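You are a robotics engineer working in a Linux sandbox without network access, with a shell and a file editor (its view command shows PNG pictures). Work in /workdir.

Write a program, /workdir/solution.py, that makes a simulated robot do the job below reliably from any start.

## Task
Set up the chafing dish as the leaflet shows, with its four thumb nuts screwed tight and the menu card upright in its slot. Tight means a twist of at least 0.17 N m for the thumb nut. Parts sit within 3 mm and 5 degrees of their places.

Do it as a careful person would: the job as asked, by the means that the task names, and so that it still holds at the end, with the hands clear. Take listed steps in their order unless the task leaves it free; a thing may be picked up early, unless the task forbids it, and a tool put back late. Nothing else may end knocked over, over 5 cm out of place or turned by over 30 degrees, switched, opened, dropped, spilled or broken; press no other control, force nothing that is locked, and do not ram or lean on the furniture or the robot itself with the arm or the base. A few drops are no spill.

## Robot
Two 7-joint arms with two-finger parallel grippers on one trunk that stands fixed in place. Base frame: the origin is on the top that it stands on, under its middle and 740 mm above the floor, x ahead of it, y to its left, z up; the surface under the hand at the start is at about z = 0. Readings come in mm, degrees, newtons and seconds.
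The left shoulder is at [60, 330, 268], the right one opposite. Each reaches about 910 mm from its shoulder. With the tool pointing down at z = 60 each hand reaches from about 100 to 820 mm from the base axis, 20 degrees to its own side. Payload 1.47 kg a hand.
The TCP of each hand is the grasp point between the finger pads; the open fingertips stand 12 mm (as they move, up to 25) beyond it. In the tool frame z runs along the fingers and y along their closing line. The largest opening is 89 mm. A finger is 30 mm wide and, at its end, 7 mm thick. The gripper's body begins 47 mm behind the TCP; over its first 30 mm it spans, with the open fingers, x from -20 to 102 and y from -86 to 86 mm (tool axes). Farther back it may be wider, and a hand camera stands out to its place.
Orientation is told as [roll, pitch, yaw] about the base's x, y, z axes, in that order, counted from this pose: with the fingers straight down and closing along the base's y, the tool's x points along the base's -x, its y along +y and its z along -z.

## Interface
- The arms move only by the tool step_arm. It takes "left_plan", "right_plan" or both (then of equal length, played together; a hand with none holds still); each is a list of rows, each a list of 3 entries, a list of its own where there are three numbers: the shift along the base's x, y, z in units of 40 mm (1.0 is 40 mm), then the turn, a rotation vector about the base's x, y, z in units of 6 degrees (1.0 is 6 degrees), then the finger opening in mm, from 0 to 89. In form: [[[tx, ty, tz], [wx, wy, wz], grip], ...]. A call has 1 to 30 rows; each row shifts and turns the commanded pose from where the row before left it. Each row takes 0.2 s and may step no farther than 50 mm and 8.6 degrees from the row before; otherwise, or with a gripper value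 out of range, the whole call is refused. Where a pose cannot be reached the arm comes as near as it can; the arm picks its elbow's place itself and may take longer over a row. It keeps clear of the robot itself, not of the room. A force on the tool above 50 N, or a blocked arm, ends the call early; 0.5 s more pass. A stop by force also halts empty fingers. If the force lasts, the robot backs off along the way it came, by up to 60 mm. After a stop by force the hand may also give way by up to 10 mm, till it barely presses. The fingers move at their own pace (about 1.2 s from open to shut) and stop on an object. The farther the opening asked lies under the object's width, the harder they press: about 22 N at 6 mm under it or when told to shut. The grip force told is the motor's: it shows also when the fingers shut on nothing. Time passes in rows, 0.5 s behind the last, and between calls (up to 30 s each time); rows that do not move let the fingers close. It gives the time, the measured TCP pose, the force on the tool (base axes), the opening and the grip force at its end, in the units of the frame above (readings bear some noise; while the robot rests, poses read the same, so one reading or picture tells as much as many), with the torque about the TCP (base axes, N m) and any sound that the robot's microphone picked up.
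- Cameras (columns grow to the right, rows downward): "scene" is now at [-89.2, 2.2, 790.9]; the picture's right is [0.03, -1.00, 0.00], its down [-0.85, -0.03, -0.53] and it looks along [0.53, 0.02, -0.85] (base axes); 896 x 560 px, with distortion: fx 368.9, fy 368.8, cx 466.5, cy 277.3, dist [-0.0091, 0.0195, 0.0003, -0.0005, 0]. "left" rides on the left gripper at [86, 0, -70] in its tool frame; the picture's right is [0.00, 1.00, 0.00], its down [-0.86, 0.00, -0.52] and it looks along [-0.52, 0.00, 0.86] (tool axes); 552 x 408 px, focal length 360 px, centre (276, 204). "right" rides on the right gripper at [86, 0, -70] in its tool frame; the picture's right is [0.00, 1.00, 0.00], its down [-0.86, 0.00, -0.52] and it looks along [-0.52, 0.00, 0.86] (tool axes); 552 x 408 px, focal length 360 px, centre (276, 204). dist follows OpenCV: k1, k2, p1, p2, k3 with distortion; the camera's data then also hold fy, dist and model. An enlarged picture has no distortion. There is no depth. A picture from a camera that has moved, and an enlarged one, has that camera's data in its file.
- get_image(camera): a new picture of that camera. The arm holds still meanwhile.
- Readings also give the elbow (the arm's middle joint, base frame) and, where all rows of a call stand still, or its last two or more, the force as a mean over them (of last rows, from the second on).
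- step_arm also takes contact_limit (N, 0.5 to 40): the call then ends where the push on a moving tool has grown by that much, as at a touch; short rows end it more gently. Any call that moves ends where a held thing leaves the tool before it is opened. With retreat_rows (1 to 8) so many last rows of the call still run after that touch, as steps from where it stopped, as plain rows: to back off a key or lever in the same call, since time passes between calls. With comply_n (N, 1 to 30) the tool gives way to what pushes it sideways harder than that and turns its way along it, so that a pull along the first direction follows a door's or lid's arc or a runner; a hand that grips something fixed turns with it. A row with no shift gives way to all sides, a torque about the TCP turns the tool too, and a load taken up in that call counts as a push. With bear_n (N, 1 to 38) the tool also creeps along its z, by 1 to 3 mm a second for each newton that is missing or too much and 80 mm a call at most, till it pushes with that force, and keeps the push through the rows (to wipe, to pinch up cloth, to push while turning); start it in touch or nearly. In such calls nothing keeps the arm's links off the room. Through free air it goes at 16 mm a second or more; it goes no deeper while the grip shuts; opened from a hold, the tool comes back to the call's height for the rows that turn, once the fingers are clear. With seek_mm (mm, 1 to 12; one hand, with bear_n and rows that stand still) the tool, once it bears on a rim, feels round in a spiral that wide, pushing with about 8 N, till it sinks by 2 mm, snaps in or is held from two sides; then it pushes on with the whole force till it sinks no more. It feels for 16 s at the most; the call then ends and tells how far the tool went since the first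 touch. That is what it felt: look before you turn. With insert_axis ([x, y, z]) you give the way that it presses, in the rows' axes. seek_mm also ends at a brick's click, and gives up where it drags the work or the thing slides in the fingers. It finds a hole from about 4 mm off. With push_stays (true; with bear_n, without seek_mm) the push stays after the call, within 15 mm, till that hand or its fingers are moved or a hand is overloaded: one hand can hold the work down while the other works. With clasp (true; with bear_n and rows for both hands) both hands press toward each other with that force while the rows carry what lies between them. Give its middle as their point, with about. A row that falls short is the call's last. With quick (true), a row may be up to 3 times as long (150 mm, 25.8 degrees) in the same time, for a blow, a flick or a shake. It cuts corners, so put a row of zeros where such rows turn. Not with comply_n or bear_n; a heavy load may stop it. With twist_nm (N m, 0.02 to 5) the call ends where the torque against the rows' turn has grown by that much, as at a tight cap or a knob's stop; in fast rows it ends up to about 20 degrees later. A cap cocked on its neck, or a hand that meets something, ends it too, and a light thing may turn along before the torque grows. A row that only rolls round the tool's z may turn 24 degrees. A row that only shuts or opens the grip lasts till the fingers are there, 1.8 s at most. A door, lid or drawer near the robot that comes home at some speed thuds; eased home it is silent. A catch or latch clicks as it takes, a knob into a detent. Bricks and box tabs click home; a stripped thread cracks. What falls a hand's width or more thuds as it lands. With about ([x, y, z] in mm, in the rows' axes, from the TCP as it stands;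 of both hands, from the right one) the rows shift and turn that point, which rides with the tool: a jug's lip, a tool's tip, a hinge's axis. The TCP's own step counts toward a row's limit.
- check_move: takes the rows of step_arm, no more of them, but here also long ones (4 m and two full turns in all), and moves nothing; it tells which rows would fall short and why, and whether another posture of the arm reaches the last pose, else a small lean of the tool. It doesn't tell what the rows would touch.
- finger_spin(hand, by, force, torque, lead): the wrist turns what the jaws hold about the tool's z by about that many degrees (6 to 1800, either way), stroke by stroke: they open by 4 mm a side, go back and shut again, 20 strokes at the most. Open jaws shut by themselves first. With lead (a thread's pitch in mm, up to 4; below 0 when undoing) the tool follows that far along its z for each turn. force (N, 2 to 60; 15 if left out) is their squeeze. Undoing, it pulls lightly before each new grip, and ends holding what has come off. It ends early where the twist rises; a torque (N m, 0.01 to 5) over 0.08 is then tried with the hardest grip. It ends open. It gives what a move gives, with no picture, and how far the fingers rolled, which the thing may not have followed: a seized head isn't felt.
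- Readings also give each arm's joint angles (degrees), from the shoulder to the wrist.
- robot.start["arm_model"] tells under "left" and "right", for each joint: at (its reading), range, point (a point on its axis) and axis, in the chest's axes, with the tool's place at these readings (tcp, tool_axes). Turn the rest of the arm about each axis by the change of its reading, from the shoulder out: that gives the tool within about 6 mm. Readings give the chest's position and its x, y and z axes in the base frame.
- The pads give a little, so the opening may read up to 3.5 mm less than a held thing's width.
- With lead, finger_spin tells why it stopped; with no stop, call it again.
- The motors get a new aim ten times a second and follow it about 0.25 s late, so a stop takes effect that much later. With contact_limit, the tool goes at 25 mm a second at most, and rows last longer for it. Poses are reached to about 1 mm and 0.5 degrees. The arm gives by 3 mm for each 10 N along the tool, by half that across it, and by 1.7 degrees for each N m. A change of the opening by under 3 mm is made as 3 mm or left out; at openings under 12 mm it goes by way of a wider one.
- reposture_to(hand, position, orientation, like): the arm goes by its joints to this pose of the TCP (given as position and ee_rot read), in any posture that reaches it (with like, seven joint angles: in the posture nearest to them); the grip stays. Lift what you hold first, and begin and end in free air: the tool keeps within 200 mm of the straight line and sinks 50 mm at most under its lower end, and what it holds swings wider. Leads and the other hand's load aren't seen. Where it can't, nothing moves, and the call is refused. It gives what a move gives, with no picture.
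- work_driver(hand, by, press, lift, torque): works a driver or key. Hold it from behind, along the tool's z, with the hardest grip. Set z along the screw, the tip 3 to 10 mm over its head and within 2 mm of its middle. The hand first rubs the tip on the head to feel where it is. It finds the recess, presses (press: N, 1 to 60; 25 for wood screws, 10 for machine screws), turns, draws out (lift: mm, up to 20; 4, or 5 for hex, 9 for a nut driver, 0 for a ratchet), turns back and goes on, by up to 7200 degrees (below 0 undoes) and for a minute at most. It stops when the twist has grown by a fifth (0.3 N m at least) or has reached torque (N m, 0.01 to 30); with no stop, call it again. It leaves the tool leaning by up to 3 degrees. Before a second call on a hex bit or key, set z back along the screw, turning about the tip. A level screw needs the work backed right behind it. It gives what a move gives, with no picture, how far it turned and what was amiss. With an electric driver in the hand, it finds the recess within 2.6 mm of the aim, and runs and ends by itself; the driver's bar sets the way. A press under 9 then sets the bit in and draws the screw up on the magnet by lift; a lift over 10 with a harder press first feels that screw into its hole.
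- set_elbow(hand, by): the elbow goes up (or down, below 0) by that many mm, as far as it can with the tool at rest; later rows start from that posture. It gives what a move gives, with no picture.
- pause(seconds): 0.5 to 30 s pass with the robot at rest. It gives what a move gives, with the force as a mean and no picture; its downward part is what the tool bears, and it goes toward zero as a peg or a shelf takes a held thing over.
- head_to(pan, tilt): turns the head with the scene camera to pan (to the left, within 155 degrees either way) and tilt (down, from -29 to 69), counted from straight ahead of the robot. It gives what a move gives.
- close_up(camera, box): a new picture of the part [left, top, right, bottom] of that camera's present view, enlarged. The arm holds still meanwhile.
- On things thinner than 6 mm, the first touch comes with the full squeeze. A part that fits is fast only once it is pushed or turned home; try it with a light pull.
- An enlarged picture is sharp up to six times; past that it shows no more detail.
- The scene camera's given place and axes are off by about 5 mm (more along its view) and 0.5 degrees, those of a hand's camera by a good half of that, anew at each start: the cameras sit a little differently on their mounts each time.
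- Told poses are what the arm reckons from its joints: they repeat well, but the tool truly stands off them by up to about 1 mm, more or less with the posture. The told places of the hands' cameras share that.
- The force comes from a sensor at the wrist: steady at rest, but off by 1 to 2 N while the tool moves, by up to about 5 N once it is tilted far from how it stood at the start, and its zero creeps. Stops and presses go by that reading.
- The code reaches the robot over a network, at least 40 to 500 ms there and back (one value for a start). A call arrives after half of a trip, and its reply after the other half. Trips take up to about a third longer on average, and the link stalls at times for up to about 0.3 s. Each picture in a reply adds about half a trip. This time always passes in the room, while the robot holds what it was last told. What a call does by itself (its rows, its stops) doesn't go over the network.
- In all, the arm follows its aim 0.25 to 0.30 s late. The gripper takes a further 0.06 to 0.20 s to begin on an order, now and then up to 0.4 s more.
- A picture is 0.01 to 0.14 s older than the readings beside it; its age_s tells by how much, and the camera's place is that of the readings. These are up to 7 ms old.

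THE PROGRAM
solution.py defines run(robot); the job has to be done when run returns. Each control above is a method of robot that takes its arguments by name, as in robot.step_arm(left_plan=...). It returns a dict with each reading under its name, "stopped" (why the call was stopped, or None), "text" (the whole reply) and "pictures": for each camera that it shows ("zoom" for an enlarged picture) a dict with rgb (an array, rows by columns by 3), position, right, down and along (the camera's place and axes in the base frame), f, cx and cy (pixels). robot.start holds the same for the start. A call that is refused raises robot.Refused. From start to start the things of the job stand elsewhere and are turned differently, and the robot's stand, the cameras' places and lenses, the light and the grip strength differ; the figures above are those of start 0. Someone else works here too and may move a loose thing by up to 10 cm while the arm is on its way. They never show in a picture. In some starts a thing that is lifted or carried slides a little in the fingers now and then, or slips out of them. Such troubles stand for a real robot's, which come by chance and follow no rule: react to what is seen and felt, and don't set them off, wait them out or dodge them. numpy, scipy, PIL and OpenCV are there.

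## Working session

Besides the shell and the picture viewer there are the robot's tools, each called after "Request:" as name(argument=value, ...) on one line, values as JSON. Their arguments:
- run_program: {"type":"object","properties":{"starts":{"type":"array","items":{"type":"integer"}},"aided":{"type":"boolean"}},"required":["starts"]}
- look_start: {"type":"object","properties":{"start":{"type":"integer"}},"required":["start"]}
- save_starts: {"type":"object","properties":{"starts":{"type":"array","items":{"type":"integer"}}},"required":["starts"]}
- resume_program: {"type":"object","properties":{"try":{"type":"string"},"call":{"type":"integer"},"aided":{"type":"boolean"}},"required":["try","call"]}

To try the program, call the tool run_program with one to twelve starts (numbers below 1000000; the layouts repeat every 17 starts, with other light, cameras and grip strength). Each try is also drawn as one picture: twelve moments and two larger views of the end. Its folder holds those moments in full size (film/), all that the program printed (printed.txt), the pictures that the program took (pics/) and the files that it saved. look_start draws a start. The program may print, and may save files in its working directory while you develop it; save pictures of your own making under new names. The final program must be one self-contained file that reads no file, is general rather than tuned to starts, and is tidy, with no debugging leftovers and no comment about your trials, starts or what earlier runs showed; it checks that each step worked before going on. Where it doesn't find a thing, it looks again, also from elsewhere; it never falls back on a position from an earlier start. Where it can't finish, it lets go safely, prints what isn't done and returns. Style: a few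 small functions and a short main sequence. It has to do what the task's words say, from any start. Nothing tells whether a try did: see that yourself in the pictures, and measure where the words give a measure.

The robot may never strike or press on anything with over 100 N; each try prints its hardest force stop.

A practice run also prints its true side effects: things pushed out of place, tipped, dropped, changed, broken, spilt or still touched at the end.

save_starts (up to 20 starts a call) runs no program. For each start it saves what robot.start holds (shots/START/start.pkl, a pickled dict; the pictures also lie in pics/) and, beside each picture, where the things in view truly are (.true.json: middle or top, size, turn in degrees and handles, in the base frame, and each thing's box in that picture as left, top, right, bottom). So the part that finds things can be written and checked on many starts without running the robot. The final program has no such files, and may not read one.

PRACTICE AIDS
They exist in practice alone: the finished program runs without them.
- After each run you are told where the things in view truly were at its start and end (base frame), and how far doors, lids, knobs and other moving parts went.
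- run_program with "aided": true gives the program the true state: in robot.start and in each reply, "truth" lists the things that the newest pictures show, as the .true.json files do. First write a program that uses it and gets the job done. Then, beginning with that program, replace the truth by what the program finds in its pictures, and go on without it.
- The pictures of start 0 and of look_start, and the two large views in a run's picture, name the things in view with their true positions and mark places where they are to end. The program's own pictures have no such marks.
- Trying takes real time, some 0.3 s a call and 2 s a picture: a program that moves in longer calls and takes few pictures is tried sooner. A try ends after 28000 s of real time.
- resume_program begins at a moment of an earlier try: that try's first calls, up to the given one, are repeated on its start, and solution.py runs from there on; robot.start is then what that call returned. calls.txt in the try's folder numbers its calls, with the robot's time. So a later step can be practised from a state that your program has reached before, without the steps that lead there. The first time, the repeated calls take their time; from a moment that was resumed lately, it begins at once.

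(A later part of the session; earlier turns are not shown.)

```bash
cd /workdir && cat src/g_handling*
```

```text
# ---------------------------------------------------------------- taking and setting down

RISE = 100
PRESS = {"insert_axis": [0, 0, -1]}
ASIDE = ((0, 0), (0, 0), (1.2, 0.5), (-1.2, -0.5), (-0.5, 1.2), (0.5, -1.2))


@dataclass
class Seat:
    """Where a part belongs on its base, and how deep it goes in."""
    kind: Kind
    base: Part
    local: np.ndarray
    depth: float
    slack: float                                    # a touch higher than this over the seat is on its rim

    @property
    def pose(self):
        return self.base.pose @ self.local

    @property
    def rise(self):
        return self.depth + 60


@dataclass
class Plan:
    cost: float
    arm: Arm
    part: Part
    hold: Hold
    joints: np.ndarray


def blindness(T):
    """A cost for tool poses in which the hand's camera looks too far off the plumb line to see what is under it."""
    return max(0, 130 - lean(T @ CAMERA)) * 0.6


def swing(part, goal):
    """A cost for turning a large part on its way to `goal`."""
    return norm(turn_between(part.pose, goal)) * part.kind.size / 1000


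def plan_move(cell, parts, goal, rise, holds=None, turning=True):
    """The easiest way to take one of these parts that also serves to set it down at `goal`; None if there is none."""
    kind, best, known = parts[0].kind, None, {}
    rooms = {(arm, held): arm.room(but=parts * held) for arm in cell.arms for held in (False, True)}

    def access(arm, T, gap, height, held):
        key = arm, gap, (T.round(2) + 0.0).tobytes()
        if key not in known:
            known[key] = arm.access(T, gap, height, rooms[arm, held])
        return known[key]

    for hold, arm, part in product(sorted(holds or kind.holds, key=attrgetter("cost")), cell.arms, parts):
        if best and hold.cost >= best.cost:
            break
        take = access(arm, part.pose @ hold.grasp, hold.width + 14, RISE, False)
        for end in [goal @ pose(yaw=yaw) for yaw in turns_of(kind) if take and (turning or not yaw)]:
            put = access(arm, end @ hold.grasp, hold.width + 9, rise, True)
            if put:
                cost = hold.cost + take.cost + put.cost + abs(take.joints - put.joints).max() / 40 + swing(part, end)
                cost += sum(blindness(T @ hold.grasp) for T in (part.pose, end))
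                if not best or cost < best.cost:
                    best = Plan(cost, arm, part, hold, take.joints)
    return best


def glide(arm, T, **options):
    stopped = arm.slide(T, **options)
    if stopped:
        raise Trouble(f"the {arm.name} hand was stopped: {stopped}")


def settle(arm, goal, slack):
    """Takes the load to pose `goal`, within `slack` if it can; the last small steps are halved, as they overshoot."""
    glide(arm, goal @ inv(arm.carried), contact_limit=8)
    for _ in range(7):
        miss, turn = goal[:3, 3] - arm.load.pose[:3, 3], turn_between(arm.load.pose, goal)
        turn *= abs(turn) > 110 * slack / max(arm.load.kind.size, 80)
        if norm(miss[:2]) < slack and not turn.any():
            break
        middle = pose(*arm.load.pose[:3, 3])
        glide(arm, middle @ from_twist(0.55 * np.r_[miss[:2], 0, turn]) @ inv(middle) @ arm.tool)


def finger_axes(arm):
    """Upright axes at the pads, with y along the closing line."""
    line = arm.tool[:3, 1]
    ahead = np.cross(line, [0, 0, 1]) / norm(line[:2])
    return from_axes(ahead, line, np.cross(ahead, line), apply(arm.tool, [0, 0, 12]))


def aligned(cell, picture):
    """The picture, with its camera's place corrected so that it shows the stand where that is known to be."""
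    stand = cell.group(cell.tray)
    fit(stand, [picture], FIXED, None, cell.solids(but=stand), 3, [3, 3, 4, 0.2, 0.2, 0.2])
    return picture


def check_load(arm, more=()):
    """Sees whether the part still lies in the fingers as it did, and if not, how it lies now."""
    cell, part, axes = arm.cell, arm.load, finger_axes(arm)
    pictures = [arm.look(part.corners)] + [aligned(cell, picture) for picture in (cell.look(part.corners), *more)]
    solids, small = cell.solids(but=[part]), part.kind.size < 100
    best = fit([part], pictures, np.full(6, 0.1), solids=solids, reach=2)
    best.quality += 0.1 * small
    slips = product((0, 10, 20, 30, 40), [0], (0, -12, 12)) if small else product([0], (0, -6, 6), (0, -7, 7, -16, 16))
    slips = [axes @ pose(0, 0, -sunk, 0, pitch, roll) @ inv(axes) for sunk, roll, pitch in slips]
    for starts, enough in ((slips[:1], 1), (slips[1:], 0.72)):
        best = best_fit(best, [part], starts, enough, pictures, [1.5, 0.3, 5, 3, 6, 2], axes, solids, 8)
    if not is_sure(part.kind, best, 0.9):
        raise Trouble(f"it can't be seen how the {part.kind.name} lies in the fingers")
    part.pose = best.move @ part.pose
    arm.carried = inv(arm.tool) @ part.pose


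def approach(plan):
    """Brings the open fingers down round the part, following it by eye."""
    arm, part, hold, large = plan.arm, plan.part, plan.hold, plan.part.kind.size > 200
    tips = apply(part.pose @ hold.grasp, oblong(30, 0, fingertip(hold.width)))
    height = min(part.corners[:, 2].max() - tips[:, 2].min() + 10, RISE - 20)
    if large and not refit(arm.cell, [part], [overlook(arm, part)], reach=12):
        raise missing(part)
    arm.travel(plan.joints)
    arm.stay(gap=max(hold.width + 30, 70))
    for reach in (3, 3, 3) if large else (12, 5, 5, 5):
        if not refit(arm.cell, [part], [arm.look(part.corners)], reach=reach):
            break
        target = backed(part.pose @ hold.grasp, height)
        if distance(arm.tool, target) < 3:
            return glide(arm, part.pose @ hold.grasp, contact_limit=6)
        glide(arm, target, gap=hold.width + 14, contact_limit=10 if lean(part.pose) > 1 else None)
    raise missing(part)


def lift(arm):
    """Lifts the load straight up till it is free of what is round it."""
    (middle, half), room = arm.load.kind.box, arm.room()
    if arm.load.kind is LEG and 5 < lean(arm.load.pose) < 40:
        glide(arm, shifted(arm.tool, *20 * arm.load.pose[:3, 2]), pace=8, contact_limit=15)
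    points = points_in([(arm.load.pose @ pose(*middle), half)])
    height = next((z for z in range(35, 150, 15) if room.clearance(points + [0, 0, z]) > 12), 150)
    glide(arm, shifted(arm.tool, z=height), pace=12, contact_limit=30)


def pick(plan):
    arm, part = plan.arm, plan.part
    plan.hold.cost += 12
    approach(plan)
    arm.stay(gap=0)
    arm.width = plan.hold.width
    spread = [2, 2, 0.01, 0.5, 0.05, 2] if lean(part.pose) < 1 else [2, 2, 1, 3, 1, 3]
    if not (refit(arm.cell, [part], [arm.look(part.corners)], spread, finger_axes(arm), 4) and arm.grips):
        raise missing(part)
    plan.hold.cost -= 12
    arm.load, arm.carried, part.base = part, inv(arm.tool) @ part.pose, None
    lift(arm)


def reared(arm, T):
    """The posture that holds the load at pose T with its free end up, which eases the grip; None if there is none."""
    room, grip = arm.room(), pose(*(T @ inv(arm.carried))[:3, 3])
    axis = np.cross(T[:3, 3] - grip[:3, 3], [0, 0, 1])
    for angle in (65, 50, 35):
        turn = grip @ from_twist(np.r_[0, 0, 0, angle * axis / norm(axis)]) @ inv(grip)
        way = arm.access(shifted(turn @ T @ inv(arm.carried), z=25), arm.width, 0, room)
        if way:
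            return way.joints


def way_over(arm, goal, rise):
    """The handiest of the load's like turns for coming down to `goal`, and the posture for it; None if there is none."""
    room, ways = arm.room(), []
    for turn in turns_of(arm.load.kind):
        end = goal @ pose(yaw=turn)
        way = arm.access(end @ inv(arm.carried), arm.width + 5, rise, room)
        if way:
            ways.append((way.cost + abs(way.joints - arm.joints).max() / 40 + swing(arm.load, end), turn, way.joints))
    return min(ways, key=itemgetter(0))[1:] if ways else None


def carry(arm, goal, rise):
    """Takes the load to `rise` over `goal`; tells by which turn it will sit there."""
    way = way_over(arm, goal, rise)
    if not way:
        raise Trouble(f"the {arm.load.kind.name} can't be set down as it is held")
    turn, joints = way
    if arm.load.kind is FRAME and norm((arm.load.pose - goal)[:2, 3]) > 100:
        level = goal[2, 3] + rise
        for via in [reared(arm, levelled(T, level)) for T in (arm.load.pose, goal @ pose(yaw=turn))]:
            if via is not None:
                arm.travel(via)
    arm.travel(joints)
    return turn


def sight(arm, picture, level):
    """Corrects the place of the stand by how the picture shows its parts up to about this level."""
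    cell, stand = arm.cell, arm.cell.group(arm.cell.tray)
    low = [part for part in stand if part.pose[2, 3] < level + 50]
    if arm.load:
        picture.fingers += [(frame, half + 2) for frame, half in arm.load.solids]
    found = refit(cell, low, [picture], STILL, reach=2.5) or refit(cell, low, [picture], NEAR)
    if found:
        move_all([part for part in stand if part not in low], found.move)
    else:
        seen = fit(stand, [cell.look(cell.tray.corners)], NEAR, None, cell.solids(but=stand), 3)
        if seen.count > 40 and not is_sure(TRAY, seen, 0.75):
            raise missing(cell.tray)
    cell.tray.lost = False


def hover(arm, seat, aside):
    """Brings the load, by eye, to just over its seat; the other hand looks at the frame's far end."""
    turn = carry(arm, seat.pose, seat.rise)
    for height, slack in ((18, 2), (5, 0.4)):
        far_end = 2 * arm.load.middle - finger_axes(arm)[:3, 3]
        more = hand_views(arm.cell, far_end, 240) if seat.kind is FRAME and slack < 1 else ()
        sight(arm, arm.look(), seat.pose[2, 3])
        check_load(arm, more)
        settle(arm, shifted(seat.pose @ pose(yaw=turn), *aside, seat.depth + height), slack)


def lower(arm, level, limit=6):
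    """Lowers the load till it touches; tells how far over `level` it then is."""
    arm.slide(shifted(arm.tool, z=level - 6 - arm.load.pose[2, 3]), pace=3, contact_limit=limit)
    return arm.load.pose[2, 3] - level


def insert(arm, seat):
    """Lowers the load into its seat, feeling for the way in if it lands on the rim."""
    level = seat.pose[2, 3]
    if lower(arm, level) > seat.slack and lower(arm, level) > seat.slack:
        arm.stay(10, bear_n=8, seek_mm=3, **PRESS)
        if lower(arm, level) > seat.slack:
            raise Trouble(f"the {seat.kind.name} doesn't go in")


def withdraw(arm):
    """Opens the fingers and draws them back."""
    arm.load = None
    arm.stay(gap=max(arm.opening, arm.read("finger_gap") + 9))
    glide(arm, backed(arm.tool, 25), pace=8)
    glide(arm, shifted(arm.tool, z=RISE - 25), gap=max(arm.opening, 50))


def still_holds(arm):
    """After a mishap: lets the fingers shut, and tells whether the load is still between them."""
    part, arm.load = arm.load, None
    arm.stay(6)
    if arm.read("finger_gap") > 2:
        arm.load, arm.width = part, float(arm.read("finger_gap"))
    else:
        part.pose, part.lost = levelled(part.pose), True
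    return arm.load is not None


def deliver(arm, seat, enter=insert):
    """Brings the load into its seat, trying afresh if it slides or lands on the rim."""
    cell = arm.cell
    for aside in ASIDE:
        if not way_over(arm, seat.pose, seat.rise):
            break
        try:
            hover(arm, seat, aside)
            return enter(arm, seat)
        except Trouble as trouble:
            if not still_holds(arm):
                raise
            print(f"Trying again: {trouble}")
        glide(arm, shifted(arm.tool, z=max(10, seat.pose[2, 3] + seat.rise - arm.load.pose[2, 3])), pace=8)
        if cell.tray.lost:
            relocate(cell, cell.tray, [arm.look(), cell.look(area_corners(around(cell.tray.middle, 240)))])
    raise Trouble(f"the {seat.kind.name} can't be brought into its seat")


def free_spots(cell, part, turn=EYE):
    """Poses, nearest first, at which the part has room on the table where something as large has stood."""
    room = Room(FURNITURE[1:] + cell.solids(but=[part]))
    turned = Part(part.kind, turn @ pose(*-part.kind.box[0]))
    for spot in sorted(cell.spots, key=lambda spot: norm(spot.middle - part.middle)):
        placed = turned.moved(shifted(spot.pose, z=-turned.corners[:, 2].min()))
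        if spot.kind.size >= part.kind.size and room.clearance(points_in(placed.solids)) > 10:
            yield placed.pose


def set_down(arm, goals):
    """Puts the load on the table at the first of the poses that the arm can reach, or else on what is under it."""
    part, goal = arm.load, next((T for T in goals if way_over(arm, T, 60)), None)
    if goal is not None:
        carry(arm, goal, 60)
    lower(arm, -30)
    withdraw(arm)
    part.lost = True


def clear_hands(cell):
    """Frees the hands of what they hold and takes them away from things."""
    for arm in cell.arms:
        if arm.load and still_holds(arm):
            set_down(arm, free_spots(cell, arm.load))
        if arm.room().clearance(*placed_balls(arm.side, arm.joints, hand_balls(arm.opening))) < 20:
            withdraw(arm)
        arm.park()


def bother(cell, part, seat):
    """The cost of the easiest way to bring the part to its seat."""
    plan = plan_move(cell, [part], seat.pose, seat.rise)
    return plan.cost if plan else 999


def drag(plan, goal):
    """Slides a part to `goal` without lifting it."""
    arm, part = plan.arm, plan.part
    approach(plan)
    arm.stay(gap=0)
    part.lost, carried = True, inv(arm.tool) @ part.pose
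    carried[1, 3] -= (carried @ plan.hold.grasp)[1, 3]
    arm.slide(goal @ inv(carried), pace=4, contact_limit=25)
    part.pose = levelled(arm.tool @ carried, goal[2, 3])
    withdraw(arm)


def on_table(cell, part):
    """Whether the part is within the ground between the robot and where things first stood."""
    ground = np.vstack([spot.corners for spot in cell.spots + [cell.tray]] + [oblong(200, 800, 0, 100)])
    ground = cv2.convexHull(ground[:, :2].astype("f"))
    return all(cv2.pointPolygonTest(ground, corner, True) > -25 for corner in part.corners[:, :2].tolist())


def ease(cell, part, shifts, cost):
    """Slides a part by that one of the shifts which lessens cost() most; tells whether any was worth it."""
    start, others, ways = part.pose, cell.solids(but=[part]), []
    worth = cost() - 12
    for x, y in shifts if worth > 25 else ():
        moved = [part.moved(pose(k * x, k * y)) for k in (0.5, 1)]
        if all(gap_between(one.solids, others) > 4 and on_table(cell, one) for one in moved):
            part.pose = goal = moved[-1].pose
            price, part.pose = cost() + np.hypot(x, y) / 20, start
            ways += [(price, goal)] * int(price < worth)
    plans = ((price, plan_move(cell, [part], goal, RISE, part.kind.drags, False), goal) for price, goal in ways)
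    best = min(((price + plan.cost / 2, plan, goal) for price, plan, goal in plans if plan), key=itemgetter(0), default=None)
    if best:
        drag(*best[1:])
        part.lost = not refit(cell, [part], [overlook(best[1].arm, part)], reach=12)
    return best is not None


def relay(cell, part, seat):
    """Takes a part that lies awkwardly to a pose on the table that is better for it; tells whether there was one."""
    rooms = [(arm, arm.room()) for arm in cell.arms]
    holds = [hold for hold in part.kind.holds
             if any(arm.access(part.pose @ hold.grasp, hold.width + 14, RISE, room) for arm, room in rooms)]
    turns = [EYE] + [pose(yaw=yaw, pitch=90) for yaw in range(0, 360, 45) if part.kind.topples > 90]
    for goal in [T for turn in turns for T in list(free_spots(cell, part, turn))[:3]] if holds else ():
        plan = plan_move(cell, [part], goal, 60, holds)
        if plan and plan_move(cell, [Part(part.kind, goal)], seat.pose, seat.rise):
            pick(plan)
            set_down(plan.arm, [goal])
            return True
    return False
```

```bash
cd /workdir && cat src/h_steps* src/i_job* && cat dev.py && cat solution.py
```

```text
# ---------------------------------------------------------------- the steps

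TIGHT = 0.27
LOOSE_FITS = (PAN, DISH, LID)                       # their seats don't centre them
SLOT = pose(0, -102, 12)
SHIFTS = [point[:2] for far in (30, 50, 70) for point in circle(far, 0)[::3]]


def loose_parts(cell, kind):
    return [part for part in cell.of(kind) if part.root is not cell.tray]


def fetch(cell, seat):
    """Takes up a part for the seat, one that has fallen on other things first; tells which arm has it."""
    complete(cell, [seat.kind])
    for part in loose_parts(cell, seat.kind):
        if part.kind.size > 200 and part.pose[2, 3] < 1 and ease(cell, part, SHIFTS, lambda: bother(cell, part, seat)):
            review(cell)
    for _ in range(3):
        loose = loose_parts(cell, seat.kind)
        astray = [part for part in loose if not part.base and (part.pose[2, 3] > 1 or lean(part.pose) > 1)]
        for parts in filter(None, [[part] for part in astray] + [[part for part in loose if part not in astray]]):
            plan = plan_move(cell, parts, seat.pose, seat.rise)
            if plan:
                pick(plan)
                return plan.arm
            if relay(cell, parts[0], seat):
                review(cell)
                break
        else:
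            break
    raise Trouble(f"no {seat.kind.name} can be brought to its place")


def lies_in(part, seat, slack, tilt=4, high=3):
    """Whether the part lies in the seat, within `slack` sideways, `tilt` and `high` up or down."""
    miss = inv(nearest_like(part.kind, seat.pose, part.pose)) @ part.pose
    return (norm(miss[:2, 3]) < slack and abs(miss[2, 3]) < high and lean(miss) < tilt
            and abs(heading(miss[:3, 0])) < tilt + 6)


def note_seated(part, seat):
    """Notes the part as seated; one that fits loosely is taken to be halfway to where it was seen."""
    goal = nearest_like(part.kind, seat.pose, part.pose)
    part.pose = levelled((goal + part.pose) / 2, goal[2, 3]) if part.kind in LOOSE_FITS else goal
    part.base, part.lost = seat.base, False


def inspect(arm, seat, part):
    """Sees that the part has gone into its seat, and just where it sits."""
    cell, part.pose, part.base = arm.cell, nearest_like(part.kind, seat.pose, part.pose), None
    picture = overlook(arm, part) if part.kind.size > 100 else arm.look()
    sight(arm, picture, seat.pose[2, 3])
    found = refit(cell, [part], [picture, aligned(cell, cell.look(part.corners))], [2, 2, 0.5, 0.3, 0.3, 2])
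    if not (found and lies_in(part, seat, 6) and (found.quality > 0.6 or part.kind in (CAN, LEG, NUT))):
        raise missing(part)


def centre(cell, seat, part):
    """Slides a part that fits loosely to the middle of its seat, if it isn't near enough to it."""
    while part.nudges < 5 and not lies_in(part, seat, 1.4 + 0.25 * part.nudges):
        part.nudges += 1
        goal = levelled(nearest_like(part.kind, seat.pose, part.pose), part.pose[2, 3])
        plan = plan_move(cell, [part], goal, RISE, part.kind.drags, False)
        if plan:
            cell.park(but=plan.arm)
            drag(plan, goal)
            inspect(plan.arm, seat, part)


def put_part(cell, seat):
    part = next((part for part in loose_parts(cell, seat.kind) if lies_in(part, seat, 6, 2.5)), None)
    if not part:
        arm = fetch(cell, seat)
        part = arm.load
        deliver(arm, seat)
        part.lost = True
        withdraw(arm)
        inspect(arm, seat, part)
    if part.kind in LOOSE_FITS:
        centre(cell, seat, part)
    note_seated(part, seat)


def spin_tight(arm, seat):
    """Spins the nut between the fingers down its stud till it is tight."""
    upright = from_above(0, 0, 5, 0, 24.5)[4].grasp
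    for _ in range(6):
        reply = arm.order("finger_spin", hand=arm.name, by=1080, force=15, torque=TIGHT, lead=1)
        arm.opening = float(arm.read("finger_gap"))
        if "torque asked" in (reply["stopped"] or ""):
            return
        level = max(arm.tool[2, 3], (seat.pose @ upright)[2, 3])
        glide(arm, pose(*seat.pose[:2, 3], level, heading(-arm.tool[:3, 0])) @ DOWN)
    raise Trouble("the thumb nut doesn't get tight")


def put_nut(cell, seat):
    start = Seat(NUT, seat.base, seat.local @ pose(z=5), 4, 2.5)
    nut, arm = next((nut for nut in loose_parts(cell, NUT) if lies_in(nut, start, 8, 10, 8)), None), None
    if not nut:
        arm = fetch(cell, start)
        nut = arm.load
        deliver(arm, start)
        arm.load, nut.lost = None, True
        if lean(arm.tool @ DOWN) > 3:
            withdraw(arm)
            arm.park()
            arm = None
    if not arm:
        nut.pose = levelled(start.pose, np.clip(nut.pose[2, 3], seat.pose[2, 3], start.pose[2, 3]))
        plan = plan_move(cell, [nut], nut.pose, RISE, [hold for hold in NUT.holds if lean(hold.grasp @ DOWN) < 1], False)
        if not plan:
            raise Trouble("the thumb nut can't be reached from straight above")
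        approach(plan)
        arm = plan.arm
    spin_tight(arm, seat)
    withdraw(arm)
    inspect(arm, seat, nut)
    note_seated(nut, seat)


def beside_slot(cell, y, z, gap):
    """Brings a hand to the slot's side of the stand, the fingers' narrow sides at y and their tips at z on the tray."""
    ways = []
    for arm, tilt in product(cell.arms, (0, 8, -8)):
        local = pose(0, y, z, 90, tilt) @ DOWN @ pose(x=15.5, z=-fingertip(gap))
        way = arm.access(cell.tray.pose @ local, gap, 60, arm.room())
        if way:
            ways.append((way.cost + abs(tilt) + 10 * arm.parked, arm, local, way.joints))
    if not ways:
        raise Trouble("the slot's side of the stand can't be reached")
    _, arm, local, joints = min(ways, key=itemgetter(0))
    cell.park(but=arm)
    arm.travel(joints)
    arm.stay(gap=gap)
    sight(arm, arm.look(), 0)
    glide(arm, cell.tray.pose @ local, contact_limit=4)
    return arm


def along_tray(arm, x=0, y=0, z=0):
    return shifted(arm.tool, *arm.cell.tray.pose[:3, :3] @ [x, y, z])


def leaning_seat(cell):
    """The cost and the seat of wedging the card in its slot, leaning out for the hand to clear the frame."""
    ways = []
    for angle in (15, 17, 19):
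        sunk = (4.8 - 4 * np.cos(np.radians(angle))) / np.sin(np.radians(angle))
        local = SLOT @ pose(y=-2.4, z=12, roll=angle) @ pose(y=2, z=-sunk)
        seat = Seat(CARD, cell.tray, shifted(local, y=0.7), sunk, 1)
        ways.append((bother(cell, cell.of(CARD)[0], seat) + angle, seat))
    return min(ways, key=itemgetter(0))


def set_tray(cell):
    """Draws the empty tray nearer by its rings if its slot would be hard to reach with the frame on."""
    def cost():
        cell.parts.append(Part(FRAME, cell.tray.pose @ pose(z=112)))
        price = leaning_seat(cell)[0]
        cell.parts.pop()
        return price

    if cost() > 70:
        ease(cell, cell.tray, [38 * cell.tray.pose[:2, 1]], cost)


def wedge(arm, seat):
    """Lowers the leaning card into the slot's mouth."""
    if lower(arm, seat.pose[2, 3], 3) > seat.slack:
        arm.slide(along_tray(arm, y=-2), pace=0.5, bear_n=3, **PRESS)


def stand_up(arm):
    """Pushes the leaning card upright and then down; tells whether it has gone to the slot's bottom."""
    arm.slide(along_tray(arm, y=21), pace=1.5, contact_limit=3)
    for y, z in ((-5, 0), (0, 25), (18, 0)):
        glide(arm, along_tray(arm, 0, y, z))
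    arm.slide(along_tray(arm, z=-22), pace=2, contact_limit=4)
    return arm.tool[2, 3] - fingertip(arm.opening) < 70


def jog(arm):
    """Nudges the card, which stands between the open fingers, off either end of its slot."""
    ends = [along_tray(arm, x) for x in (-11.5, 11.5, 0)]
    for T in ends:
        arm.slide(T, pace=1.5, contact_limit=2)


def put_card(cell, seat):
    """Leans the card into the slot's mouth, as the frame leaves the hand no room over it, then pushes it upright."""
    card = cell.of(CARD)[0]
    if not lies_in(card, seat, 15, 30, 15):
        leaning = leaning_seat(cell)[1]
        arm = fetch(cell, leaning)
        deliver(arm, leaning, wedge)
        card.lost = True
        withdraw(arm)
    if not lies_in(card, seat, 3, 4, 2):
        arm = beside_slot(cell, -126, 60, 20)
        card.pose, card.lost = seat.pose, True
        if not stand_up(arm):
            withdraw(arm)
            arm = beside_slot(cell, -99, 31, 89)
            jog(arm)
        withdraw(arm)
        inspect(arm, seat, card)
    note_seated(card, seat)


# ---------------------------------------------------------------- the job

def steps(cell):
    """The seats of each of the leaflet's steps, in its order."""
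    tray, frame, pan = cell.tray, cell.of(FRAME)[0], cell.of(PAN)[0]
    yield [Seat(CAN, tray, pose(x, 0, 12), 12, 6) for x in (-55, 55)]
    yield [Seat(LEG, tray, pose(x, y, 12), 22, 5) for x, y in SOCKETS]
    yield [Seat(FRAME, tray, pose(z=112), 21, 7)]
    yield [Seat(NUT, frame, pose(x, y, 12), 9, 7.5) for x, y in SOCKETS]
    yield [Seat(PAN, frame, pose(z=-31), 43, 12)]
    yield [Seat(DISH, pan, pose(x, 0, 4), 66, 11) for x in (-53, 53)]
    yield [Seat(LID, pan, inv(pan.pose) @ dish.pose @ pose(z=56.5), 8, 3.5) for dish in cell.of(DISH)]
    yield [Seat(CARD, tray, SLOT, 12, 2)]


def open_seats(cell):
    """The seats that are not yet filled, in the leaflet's order and the farthest first."""
    for seats in steps(cell):
        for seat in sorted(seats, key=lambda seat: -norm(seat.pose[:2, 3])):
            if not any(part.base is seat.base and distance(part.pose, seat.pose) < 10 for part in cell.of(seat.kind)):
                yield seat


def fill(cell, seat):
    """Fills a seat, starting afresh after each mishap."""
    for _ in range(7):
        try:
            clear_hands(cell)
            review(cell)
            return {NUT: put_nut, CARD: put_card}.get(seat.kind, put_part)(cell, seat)
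        except Trouble as trouble:
            print(f"Trying again: {trouble}")
    raise Trouble(f"the {seat.kind.name} doesn't get into its place")


def run(robot):
    cell = Cell(robot)
    try:
        get_ready(cell)
        with suppress(Trouble):
            set_tray(cell)
        while seat := next(open_seats(cell), None):
            fill(cell, seat)
    except Trouble as trouble:
        print(f"Giving up: {trouble}")
        left = [seat.kind for seat in open_seats(cell)] if cell.spots else [CAN, LEG, FRAME, NUT, PAN, DISH, LID, CARD]
        print("Not in place:", ", ".join(kind.name for kind in left))
    with suppress(Trouble):
        clear_hands(cell)
"""dev harness: logging proxy, overlays, state pickles"""
import sys,time,pickle,os,traceback,importlib
import numpy as np, cv2
import prog as P
np.set_printoptions(precision=2,suppress=True,linewidth=200)
LOG=None; N=[0]; TRUTH={}
def log(*a):
    global LOG
    if LOG is None: LOG=open('log.txt','w')
    print(*a,file=LOG,flush=True)
def fmt(T):
    e=P.Rotation.from_matrix(T[:3,:3]).as_euler('xyz',degrees=True)
    return '(%.1f %.1f %.1f|%.1f %.1f %.1f)'%(*T[:3,3],*e)
class Proxy:
    def __init__(s,robot): s.r=robot; s.start=robot.start; s.Refused=robot.Refused; s.t0=time.time(); s.keep(robot.start)
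    def keep(s,r):
        for t in r.get('truth') or []:
            if isinstance(t,dict): TRUTH.setdefault('last',[]).append(t)
    def __getattr__(s,name):
        def f(**k):
            N[0]+=1; d={}
            for a,v in k.items():
                if a.endswith('_plan'):
                    v2=np.array([r[0]+r[1] for r in v]).sum(0)*[40,40,40,6,6,6]; d[a[0]]=f'{len(v)}x{v2.round(1)} g{v[-1][2]:.0f}'
                elif a in('like','orientation','position','box'): d[a[:3]]=np.round(v).astype(int).tolist()
                else: d[a]=v
            head=f'#{N[0]} {name} '+' '.join(f'{a}={v}' for a,v in d.items())
            try: r=getattr(s.r,name)(**k)
            except s.r.Refused as e: log(head,'REFUSED',e); raise
            h=k.get('hand') or ('left' if 'left_plan' in k else 'right' if 'right_plan' in k else None)
            TRUTH['last']=[]; s.keep(r)
            if h:
                extra=[l for l in r['text'].split('\n') if not any(l.startswith(p) for p in('time','left_','right_','chest','head pan','truth'))]
                if 'leant' in r['text']: log('== LEANT',r['text'].split('leant')[1].split('\n')[0])
                log(head,f"\n     t{r.get('time')}/{time.time()-s.t0:.0f}",r.get(h+'_position'),r.get(h+'_ee_rot'),'F',r.get(h+'_force'),'M',r.get(h+'_wrist_torque'),'gap',r.get(h+'_finger_gap'),r.get(h+'_finger_force'),*extra)
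            else: log(head)
            return r
        return f
def draw(im,pic,parts,col,solids=()):
    for u,v in pic.edges(parts,solids)[1]:
        if abs(u)<5000 and abs(v)<5000: cv2.circle(im,(int((u-.5)*16),int((v-.5)*16)),14,col,-1,cv2.LINE_AA,4)
_init=P.Picture.__init__
def init(s,data,*a,**k):
    _init(s,data,*a,**k); s.im=data['rgb'][:,:,::-1].copy(); s.n=N[0]; s.args=({k:v for k,v in data.items()},a); s.truth=TRUTH.get('last') or []
P.Picture.__init__=init
_refit=P.refit; SAVE=[True]
_fit=P.fit; LAST=[None]
def fit(*a,**k):
    LAST[0]=_fit(*a,**k); LAST.append(LAST[0]); return LAST[0]
P.fit=fit
def near(part,truth):
    c=P.apply(P.inv(part.pose),part.corners); c=P.apply(part.pose,(c.min(0)+c.max(0))/2)
    t=[a for a in truth if a.get('name','').endswith(part.kind.name)]
    if not t: return ''
    a=min(t,key=lambda a:P.norm(c-a['centre'])); per=part.kind.period or 1
    return f"err{(c-a['centre']).round(1)} yaw{(P.heading(part.pose[:3,0])-a['yaw']+per/2)%per-per/2:.1f} tilt{a['tilt']}"
def refit(cell,parts,pictures,*a,**k):
    before=[p.moved(P.EYE) for p in parts]; t=time.time()
    if SAVE[0]:
        os.makedirs('o',exist_ok=True)
        if SAVE[0]=='all': pickle.dump(dict(parts=pack(before),others=pack([p for p in cell.parts if p not in parts]),pics=[p.args for p in pictures],a=a,k=k),open(f'o/{N[0]:04d}_{parts[0].kind.name.split()[-1]}.pkl','wb'))
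    del LAST[1:]; r=_refit(cell,parts,pictures,*a,**k); f=max(LAST[1:],key=P.QUALITY)
    after=[p.moved(f.move) for p in before]
    log('   fit',parts[0].kind.name,len(parts),'OK' if r else 'FAIL',f'q{f.quality:.2f} n{f.count}',fmt(after[0].pose),'d',after[0].pose[:3,3]-before[0].pose[:3,3],P.turn_between(P.EYE,f.move),near(after[0],pictures[-1].truth),f'{time.time()-t:.1f}s',*(['mount',fmt(f.mount)] if 'mount_spread' in k else []))
    if SAVE[0]:
        for pic in pictures:
            draw(pic.im,pic,after,(0,0,255) if r else (255,0,255),cell.solids(but=parts)); cv2.imwrite(f'o/{pic.n:04d}.jpg',pic.im)
    return r
P.refit=refit
KINDS={k.name:k for k in vars(P).values() if isinstance(k,P.Kind)}
def pack(parts): return [dict(vars(p),kind=p.kind.name,base=parts.index(p.base) if p.base in parts else None) for p in parts]
def unpack(ps):
    out=[P.Part(KINDS[p['kind']],p['pose']) for p in ps]
    for q,p in zip(out,ps):
        vars(q).update({k:v for k,v in p.items() if k not in('kind','base','seated')})
        if p.get('base') is not None: q.base=out[p['base']]
    return out
def save(cell,name):
    os.makedirs('s',exist_ok=True)
    d=dict(parts=pack(cell.parts),mount=cell.mount,head=cell.head,state={k:v for k,v in cell.state.items() if k not in('pictures','truth')},n=N[0],
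      arms=[(a.mount,a.opening,cell.parts.index(a.load) if a.load else None,a.carried,a.width) for a in cell.arms],extra={k:v for k,v in vars(cell).items() if k not in('robot','state','parts','arms','mount','head')})
    pickle.dump(d,open(f's/{name}.pkl','wb')); log('== SAVED',name,'at call',N[0])
class Fake:
    Refused=Exception
def load(robot,path):
    d=pickle.load(open(path if path[0]=='/' else '/workdir/runs/'+path,'rb'))
    if robot is None: robot=Fake(); robot.start=d['state']
    cell=P.Cell.__new__(P.Cell); cell.robot=robot; cell.state={**d['state'],**robot.start}; cell.parts=unpack(d['parts']); cell.mount,cell.head=d['mount'],d['head']
    vars(cell).update(d.get('extra',{}))
    cell.arms=[P.Arm(cell,n) for n in P.SIDES]; N[0]=d['n']
    for a,(m,o,l,c,*w) in zip(cell.arms,d['arms']): a.width=(w or [0])[0]; a.mount,a.opening,a.load,a.carried=m,o,None if l is None else cell.parts[l],c
    return cell
def guard(fn):
    def run(robot):
        try: fn(Proxy(robot))
        except Exception as e:
            log(traceback.format_exc()); print('EXC',repr(e))
    return run
def resume(robot):
    """loads the saved state whose time is that of robot.start"""
    import glob
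    k=os.getcwd().split('_start')[-1].split('_')[0]
    best=None
    for f in sorted(glob.glob(f'/workdir/runs/*_start{k}/s/*.pkl'),reverse=True):
        st=pickle.load(open(f,'rb'))['state']
        e=sum(abs(np.array(st[h+'_joint angles'])-robot.start[h+'_joint angles']).sum() for h in P.SIDES)+abs(st['time']-robot.start['time'])*.2
        if best is None or e<best[0]: best=e,f
    log('resume',best); return load(robot,best[1])

_plan=P.plan_move
def plan_move(cell,parts,goal,*a,**k):
    t=time.time(); plan=_plan(cell,parts,goal,*a,**k)
    if plan: log('== PLAN',plan.part.kind.name,plan.arm.name,round(plan.cost),fmt(plan.hold.grasp@P.DOWN),plan.joints.round(),round(time.time()-t,1))
    else: log('== NO PLAN',parts[0].kind.name,fmt(goal),round(time.time()-t,1))
    return plan
P.plan_move=plan_move
_detect=P.detect
def detect(cell,group,picture,area,*a,**k):
    t=time.time(); r=_detect(cell,group,picture,area,*a,**k)
    log('   detect',group[0].kind.name,np.round(area),[fmt(T) for T in r[:4]],f'{time.time()-t:.1f}s')
    if SAVE[0]:
        os.makedirs('o',exist_ok=True)
        for T in r: draw(picture.im,picture,[p.moved(T) for p in group],(0,255,0))
        cv2.imwrite(f'o/{picture.n:04d}.jpg',picture.im)
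        if SAVE[0]=='all': pickle.dump(dict(parts=pack(group),others=pack(cell.parts),pics=[picture.args],a=(area,*a),k=k),open(f'o/{picture.n:04d}_detect.pkl','wb'))
    return r
P.detect=detect

def _print(*a): log('== PRINT',*a)
SKIP=[]; DROP={}; RNG=[None]
def short(kind): return kind.name.split()[-1]
def job(cell,until=None):
    RNG[0]=np.random.default_rng(int(abs(sum(cell.state['left_joint angles']))*1000+time.time())%99999); skipped=[]; last=None
    while True:
        seat=next((s for s in P.open_seats(cell) if short(s.kind) not in SKIP and not any(k is s.kind and P.distance(T,s.pose)<9 for k,T in skipped)),None)
        if not seat or seat.kind is until: break
        if seat.kind is not last: P.clear_hands(cell); save(cell,short(seat.kind)); last=seat.kind
        try: P.fill(cell,seat); log('== DONE',seat.kind.name,'call',N[0],'t',cell.state['time'])
        except P.Trouble as e:
            log('== FAILED',e); print('FAILED',e); save(cell,'failed')
            if not DROP or short(seat.kind) not in('can','nut','lid','card'): break
            P.clear_hands(cell); skipped.append((seat.kind,seat.pose))
            bad=[p for p in cell.of(seat.kind) if p.lost] or P.loose_parts(cell,seat.kind)[:1]
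            for p in bad:
                p.lost=False; p.kind=P.Kind('junk',p.kind.size,0,p.kind.edges,p.kind.solids,p.kind.hulls); KINDS['junk']=p.kind
    P.clear_hands(cell)
def full(until=None):
    @guard
    def run(robot):
        P.print=_print; SAVE[0]='all'; cell=P.Cell(robot); P.get_ready(cell); save(cell,"ready"); P.set_tray(cell); job(cell,until)
    return run
def resumed(until=None):
    @guard
    def run(robot):
        P.print=_print; SAVE[0]='all'; job(resume(robot),until)
    return run

_carry=P.carry; DROPPED=[]
def carry(arm,goal,rise):
    """lets go of the load somewhere on its way, to practise recovery"""
    part=arm.load
    if part not in DROPPED and P.distance(part.pose,goal)>120:
        DROPPED.append(part)
        if RNG[0].random()<DROP.get(short(part.kind),0):
            path=[arm.joints]+arm.route(P.way_over(arm,goal,rise)[1])
            dense=np.vstack([np.linspace(a,b,int(abs(a-b)[:6].max()/1.5)+2) for a,b in zip(path,path[1:])]); i=RNG[0].integers(len(dense))
            if i>2: arm.travel(dense[i])
            d=(P.link_frames(arm.side,dense[min(i+5,len(dense)-1)])[7]-arm.tool)[:3,3]/4/40
            arm.cell.call('step_arm',**{arm.name+'_plan':[[d.tolist(),[0,0,0],min(89,arm.width+14)]]*4})
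            arm.cell.call('step_arm',**{arm.name+'_plan':[[[0,0,0],[0,0,0],0]]}); part.pose=arm.tool@arm.carried
            log('== INJECT',part.kind.name,fmt(part.pose)); raise P.Trouble('injected drop')
    return _carry(arm,goal,rise)
P.carry=carry
def truths(kind,pics):
    return sorted({(tuple(a['centre']),a['yaw'],a['tilt']) for p in pics for a in p.truth if a.get('name','').endswith(kind.name)})
_any=P.search_anyhow; PICS=[None]
def search_anyhow(kind,pictures,point,*a):
    PICS[0]=pictures; return _any(kind,pictures,point,*a)
P.search_anyhow=search_anyhow
_make=P.make_out
def make_out(cell,part,point):
    t=time.time(); r=_make(cell,part,point); pics=PICS[0]; seen=r and P.Part(part.kind,r[1])
    log('== MAKE',part.kind.name,point.round(),len(pics)-1,*([f'q{r[0]:.2f}',seen.middle.round(1),f'lean{P.lean(r[1]):.0f}'] if r else ['NONE']),'truth',min(truths(part.kind,pics),key=lambda a:P.norm(a[0]-(seen.middle if r else point)),default=None),f'{time.time()-t:.0f}s')
    pickle.dump(dict(parts=pack([part]),others=pack([p for p in cell.parts if p is not part]),pics=[p.args for p in pics],a=(point,),truth=truths(part.kind,pics)),open(f'o/{pics[0].n:04d}_make.pkl','wb'))
    for pic in pics:
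        if r: draw(pic.im,pic,[seen],(0,0,255),cell.solids(but=[part]))
        cv2.imwrite(f'o/{pic.n:04d}.jpg',pic.im)
    return r
P.make_out=make_out
_places=P.changed_places
def changed_places(cell,part,picture):
    r=_places(cell,part,picture); log('== PLACES',part.kind.name,'lost' if part.lost else 'doubted',part.middle.round(),[p.round().astype(int).tolist() for p in r],'truth',[t for t in truths(part.kind,[picture]) if not any(P.norm(p.middle-t[0])<9 for p in cell.of(part.kind) if p is not part)])
    im=picture.im.copy(); im[P.differences(cell.before,picture),2]=255; os.makedirs('o',exist_ok=True); cv2.imwrite(f'o/{picture.n:04d}.jpg',im)
    pickle.dump(dict(parts=pack([part]),others=pack([p for p in cell.parts if p is not part]),pics=[cell.before.args,picture.args]),open(f'o/{picture.n:04d}_diff.pkl','wb'))
    return r
P.changed_places=changed_places

_check=P.check_load
def check_load(arm,more=()):
    before=arm.load.moved(P.EYE); pics=[]; look=arm.look; head=arm.cell.look
    def spy(*a): pics.append(look(*a)); return pics[-1]
    def spy2(*a): pics.append(head(*a)); return pics[-1]
    arm.look=spy; arm.cell.look=spy2; ok=False
    try: _check(arm,more); ok=True
    finally:
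        del arm.look, arm.cell.look
        if len(pics)>1:
            pics+=more
            part=arm.load; solids=arm.cell.solids(but=[part]); fs=[_fit([part],[pic],np.full(6,.01),solids=solids,reach=1) for pic in pics]
            log('   load',part.kind.name,'OK' if ok else 'FAIL',*[f'q{f.quality:.2f} n{f.count}' for f in fs],fmt(part.pose),'d',(part.pose[:3,3]-before.pose[:3,3]).round(1),P.turn_between(before.pose,part.pose).round(1),near(part,pics[0].truth+pics[1].truth),f'vs{P.lean(part.pose):.0f}')
            for pic in pics: draw(pic.im,pic,[part],(0,0,255) if ok else (255,0,255),solids); cv2.imwrite(f'o/{pic.n:04d}.jpg',pic.im)
            pickle.dump(dict(parts=pack([before]),others=pack([p for p in arm.cell.parts if p is not part]),pics=[pic.args for pic in pics],a=([1.5,.3,5,2,6,2],),k=dict(axes=P.finger_axes(arm),reach=8),truth=truths(part.kind,pics)),open(f'o/{pics[0].n:04d}_load.pkl','wb'))
P.check_load=check_load
import sys; sys.path.insert(0,'/workdir')
import dev
run=dev.full()
```

```bash
cd /workdir && ls runs | tail -30 && ls runs/028_start89/o | head -40 && grep -n "detect" runs/028_start89/log.txt | head -30 | cut -c1-220; cat hits.py tr.py sub.py ev.sh
```

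```text
020_start0
020_start1
020_start3
020_start9
021_start1
021_start4
021_start5
021_start9
022_start9
023_start9
024_start10
024_start13
024_start6
024_start7
025_start35
025_start40
025_start41
025_start47
026_start18
026_start56
026_start57
026_start58
027_start18
027_start71
027_start74
027_start75
028_start101
028_start86
028_start89
028_start95
0009.jpg
0009_detect.pkl
0010.jpg
0010_nut.pkl
0011.jpg
0011_nut.pkl
0012.jpg
0012_nut.pkl
0013.jpg
0013_nut.pkl
0015.jpg
0015_tray.pkl
0017.jpg
0017_tray.pkl
0020.jpg
0020_tray.pkl
0022.jpg
0022_tray.pkl
0027.jpg
0027_tray.pkl
0029.jpg
0029_tray.pkl
0031.jpg
0031_tray.pkl
0034.jpg
0034_tray.pkl
0036.jpg
0036_detect.pkl
0037.jpg
0037_detect.pkl
0038.jpg
0038_nut.pkl
0039.jpg
0039_nut.pkl
0040.jpg
0040_nut.pkl
0041.jpg
0041_nut.pkl
0045.jpg
0045_can.pkl
16:   detect burner tray [  30 1050 -600  680] ['(557.0 -86.2 0.0|0.0 0.0 139.4)'] 8.8s
17:   detect leaflet [  30 1050 -600  680] ['(350.2 -217.1 0.0|0.0 0.0 128.5)'] 7.9s
18:   detect rack [  30 1050 -600  680] ['(761.0 -64.2 0.0|0.0 0.0 -45.7)'] 17.8s
19:   detect pan frame [  30 1050 -600  680] ['(764.9 -442.1 0.0|0.0 0.0 141.2)'] 5.4s
20:   detect water pan [  30 1050 -600  680] ['(810.2 -233.8 0.0|0.0 0.0 135.1)'] 4.0s
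21:   detect food dish [  30 1050 -600  680] ['(293.8 30.1 0.0|0.0 0.0 35.6)', '(125.0 122.4 0.0|0.0 0.0 83.8)'] 7.2s
22:   detect dish lid [  30 1050 -600  680] ['(255.2 254.6 0.0|0.0 0.0 49.6)', '(395.0 120.7 0.0|0.0 0.0 49.8)'] 6.0s
23:   detect fuel can [  30 1050 -600  680] ['(432.4 261.0 0.0|0.0 0.0 -0.0)', '(344.8 373.4 0.0|0.0 0.0 -0.0)'] 1.5s
24:   detect thumb nut [  30 1050 -600  680] ['(522.0 171.1 0.0|0.0 0.0 0.0)', '(451.0 177.4 0.0|0.0 0.0 0.0)', '(554.8 208.7 0.0|0.0 0.0 0.0)', '(487.9 220.1 0.0|0.0 0.0 -0.0)'] 1.3s
78:   detect burner tray [ 475.  635. -166.   -6.] ['(557.1 -86.2 0.0|0.0 0.0 139.4)'] 0.5s
79:   detect leaflet [ 220.  480. -347.  -87.] ['(339.5 -224.7 0.0|0.0 0.0 128.3)'] 0.3s
81:   detect rack [  30 1050 -600  680] ['(750.5 -73.3 0.0|0.0 0.0 -45.9)'] 13.8s
82:   detect pan frame [  30 1050 -600  680] ['(754.7 -452.0 0.0|0.0 0.0 141.1)'] 5.4s
83:   detect water pan [  30 1050 -600  680] ['(846.1 -283.2 0.0|0.0 0.0 135.0)'] 3.5s
84:   detect food dish [  30 1050 -600  680] ['(115.5 116.0 0.0|0.0 0.0 83.6)', '(283.8 22.9 0.0|0.0 0.0 35.5)'] 6.3s
85:   detect dish lid [  30 1050 -600  680] ['(246.4 247.5 0.0|0.0 0.0 49.4)', '(384.9 112.7 0.0|0.0 0.0 49.6)'] 5.4s
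86:   detect fuel can [  30 1050 -600  680] ['(335.9 365.8 0.0|0.0 0.0 -0.0)', '(423.7 253.5 0.0|0.0 0.0 -0.0)'] 1.3s
87:   detect thumb nut [  30 1050 -600  680] ['(512.4 163.0 0.0|0.0 0.0 0.0)', '(544.8 200.1 0.0|0.0 0.0 0.0)', '(441.6 169.4 0.0|0.0 0.0 0.0)', '(478.1 212.0 0.0|0.0 0.0 -0.0)'] 1.2s
508:   detect pan frame [  30 1050 -600  680] ['(754.7 -451.9 0.0|0.0 0.0 141.0)'] 2.6s
541:   detect pan frame [ 625.  885. -582. -322.] ['(753.0 -451.2 0.0|0.0 0.0 140.9)'] 0.7s
559:   detect pan frame [  30 1050 -600  680] ['(754.3 -451.7 0.0|0.0 0.0 141.0)'] 3.0s
592:   detect pan frame [ 623.  883. -581. -321.] ['(752.5 -450.9 0.0|0.0 0.0 140.9)'] 0.6s
610:   detect pan frame [  30 1050 -600  680] ['(755.0 -452.2 0.0|0.0 0.0 141.1)'] 3.1s
643:   detect pan frame [ 622.  882. -581. -321.] ['(753.2 -451.2 0.0|0.0 0.0 140.8)'] 0.7s
661:   detect pan frame [  30 1050 -600  680] ['(754.9 -452.1 0.0|0.0 0.0 141.0)'] 2.6s
694:   detect pan frame [ 623.  883. -581. -321.] ['(753.6 -451.6 0.0|0.0 0.0 140.9)'] 0.7s
712:   detect pan frame [  30 1050 -600  680] ['(754.8 -452.1 0.0|0.0 0.0 141.1)'] 2.8s
745:   detect pan frame [ 624.  884. -582. -322.] ['(752.7 -451.0 0.0|0.0 0.0 140.9)'] 0.6s
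763:   detect pan frame [  30 1050 -600  680] ['(755.0 -452.1 0.0|0.0 0.0 141.1)'] 2.7s
798:   detect pan frame [ 623.  883. -581. -321.] ['(752.5 -450.9 0.0|0.0 0.0 140.8)'] 0.6s
"""hits.py pkl... : refit recorded fits, draw hits (green) and misses (red)"""
from rec import *
import os
def redo(f,spread=None,**kw):
    d=rec(f if f[0]=='r' else glob.glob(f'runs/{f}*.pkl')[0]); k={**d['k'],**kw}; solids=[s for p in d['others'] for s in p.solids]
    k={**dict(zip(('spread','axes','reach'),d['a'])),**k}
    if spread is not None: k['spread']=spread
    r=fit(d['parts'],d['pics'],solids=solids,**k); after=[p.moved(r.move) for p in d['parts']]; ims=[]; qs=[]
    for pic in d['pics']:
        pts,n,off,found=pic.match(after,1,solids); hit=found&(abs(off)<np.maximum(.7,1.1/pic.scale(pts))); qs.append(f'{hit.sum()}/{len(hit)}')
        for (u,v),h in zip(pic.project(pts),hit): cv2.circle(pic.im,(int((u-.5)*16),int((v-.5)*16)),22,(0,255,0) if h else (0,0,255),-1,cv2.LINE_AA,4)
        ims.append(pic.im)
    print(f[-26:],f'q{r.quality:.2f}',*qs,dev.fmt(after[0].pose),(after[0].pose-d['parts'][0].pose)[:3,3],turn_between(EYE,r.move))
    return ims
def mont(ims,n=2,h=408):
    ims=[cv2.resize(im,(im.shape[1]*h//im.shape[0],h),interpolation=cv2.INTER_AREA) for im in ims]
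    rows=[np.hstack(ims[i:i+n]) for i in range(0,len(ims),n)]; w=max(r.shape[1] for r in rows)
    cv2.imwrite('/workdir/v/a.png',np.vstack([np.pad(r,((0,0),(0,w-r.shape[1]),(0,0))) for r in rows]))
if __name__=='__main__': mont([im for f in sys.argv[1:] for im in redo(f)],int(os.environ.get('N',2)),int(os.environ.get('H',408)))
"""recorded fits with their true poses (from the logs of aided runs)"""
from hits import *
import re
def cases(pattern,name,what='fit'):
    for log in sorted(glob.glob(f'runs/{pattern}/log.txt')):
        n=0; run=log[:-8]
        for l in open(log):
            if l[0]=='#': n=int(l[1:].split()[0])
            elif l.startswith(f'   {what} {name}') and 'err[' in l:
                f=f"{run}/o/{n-(what=='load'):04d}_{name.split()[-1] if what=='fit' else what}.pkl"
                if not os.path.exists(f): continue
                a=[float(v) for v in re.search(r'\((.*?)\)',l).group(1).replace('|',' ').split()]
                e=np.array([float(v) for v in re.search(r'err\[(.*?)\]',l).group(1).split()]); yaw=float(re.search(r' yaw(\S+)',l).group(1)); tilt=float(re.search(r' tilt(\S+)',l).group(1))
                yield f,pose(*a[:3],*a[:2:-1]),e,yaw,tilt,'OK' in l
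class C:
    def __init__(s,others): s.o=others
    def solids(s,but=()): return [x for p in s.o for x in p.solids]
def sub(f,a,b):
    f=f if '.' in f else __import__('glob').glob(f'/workdir/src/{f}_*.py')[0]
    s=open(f).read(); assert s.count(a)==1,(f,a,s.count(a)); open(f,'w').write(s.replace(a,b))
def between(f,a,b,new):
    """replace from the start of a up to the start of b"""
    f=f if '.' in f else __import__('glob').glob(f'/workdir/src/{f}_*.py')[0]
    s=open(f).read(); assert s.count(a)==1,(f,a,s.count(a)); i=s.index(a); j=s.index(b,i+1) if b else len(s); open(f,'w').write(s[:i]+new+s[j:])
# ev.sh GLOB [pattern]: the events of runs
for d in /workdir/runs/$1; do echo "-- $(basename $d)"; awk '/^#/{n=substr($1,2)} /^==/{sub(/^== /,""); print n, $0} /^Traceback/{t=1} t{print}' $d/log.txt | grep -Ev "${X:-SAVED}" | grep -E "${2:-.}" | sed -e 's/Trying again: //' -e 's/  */ /g' -e 's/\.0\b//g' -e 's/, / /g'| cut -c1-${W:-200}; done
```

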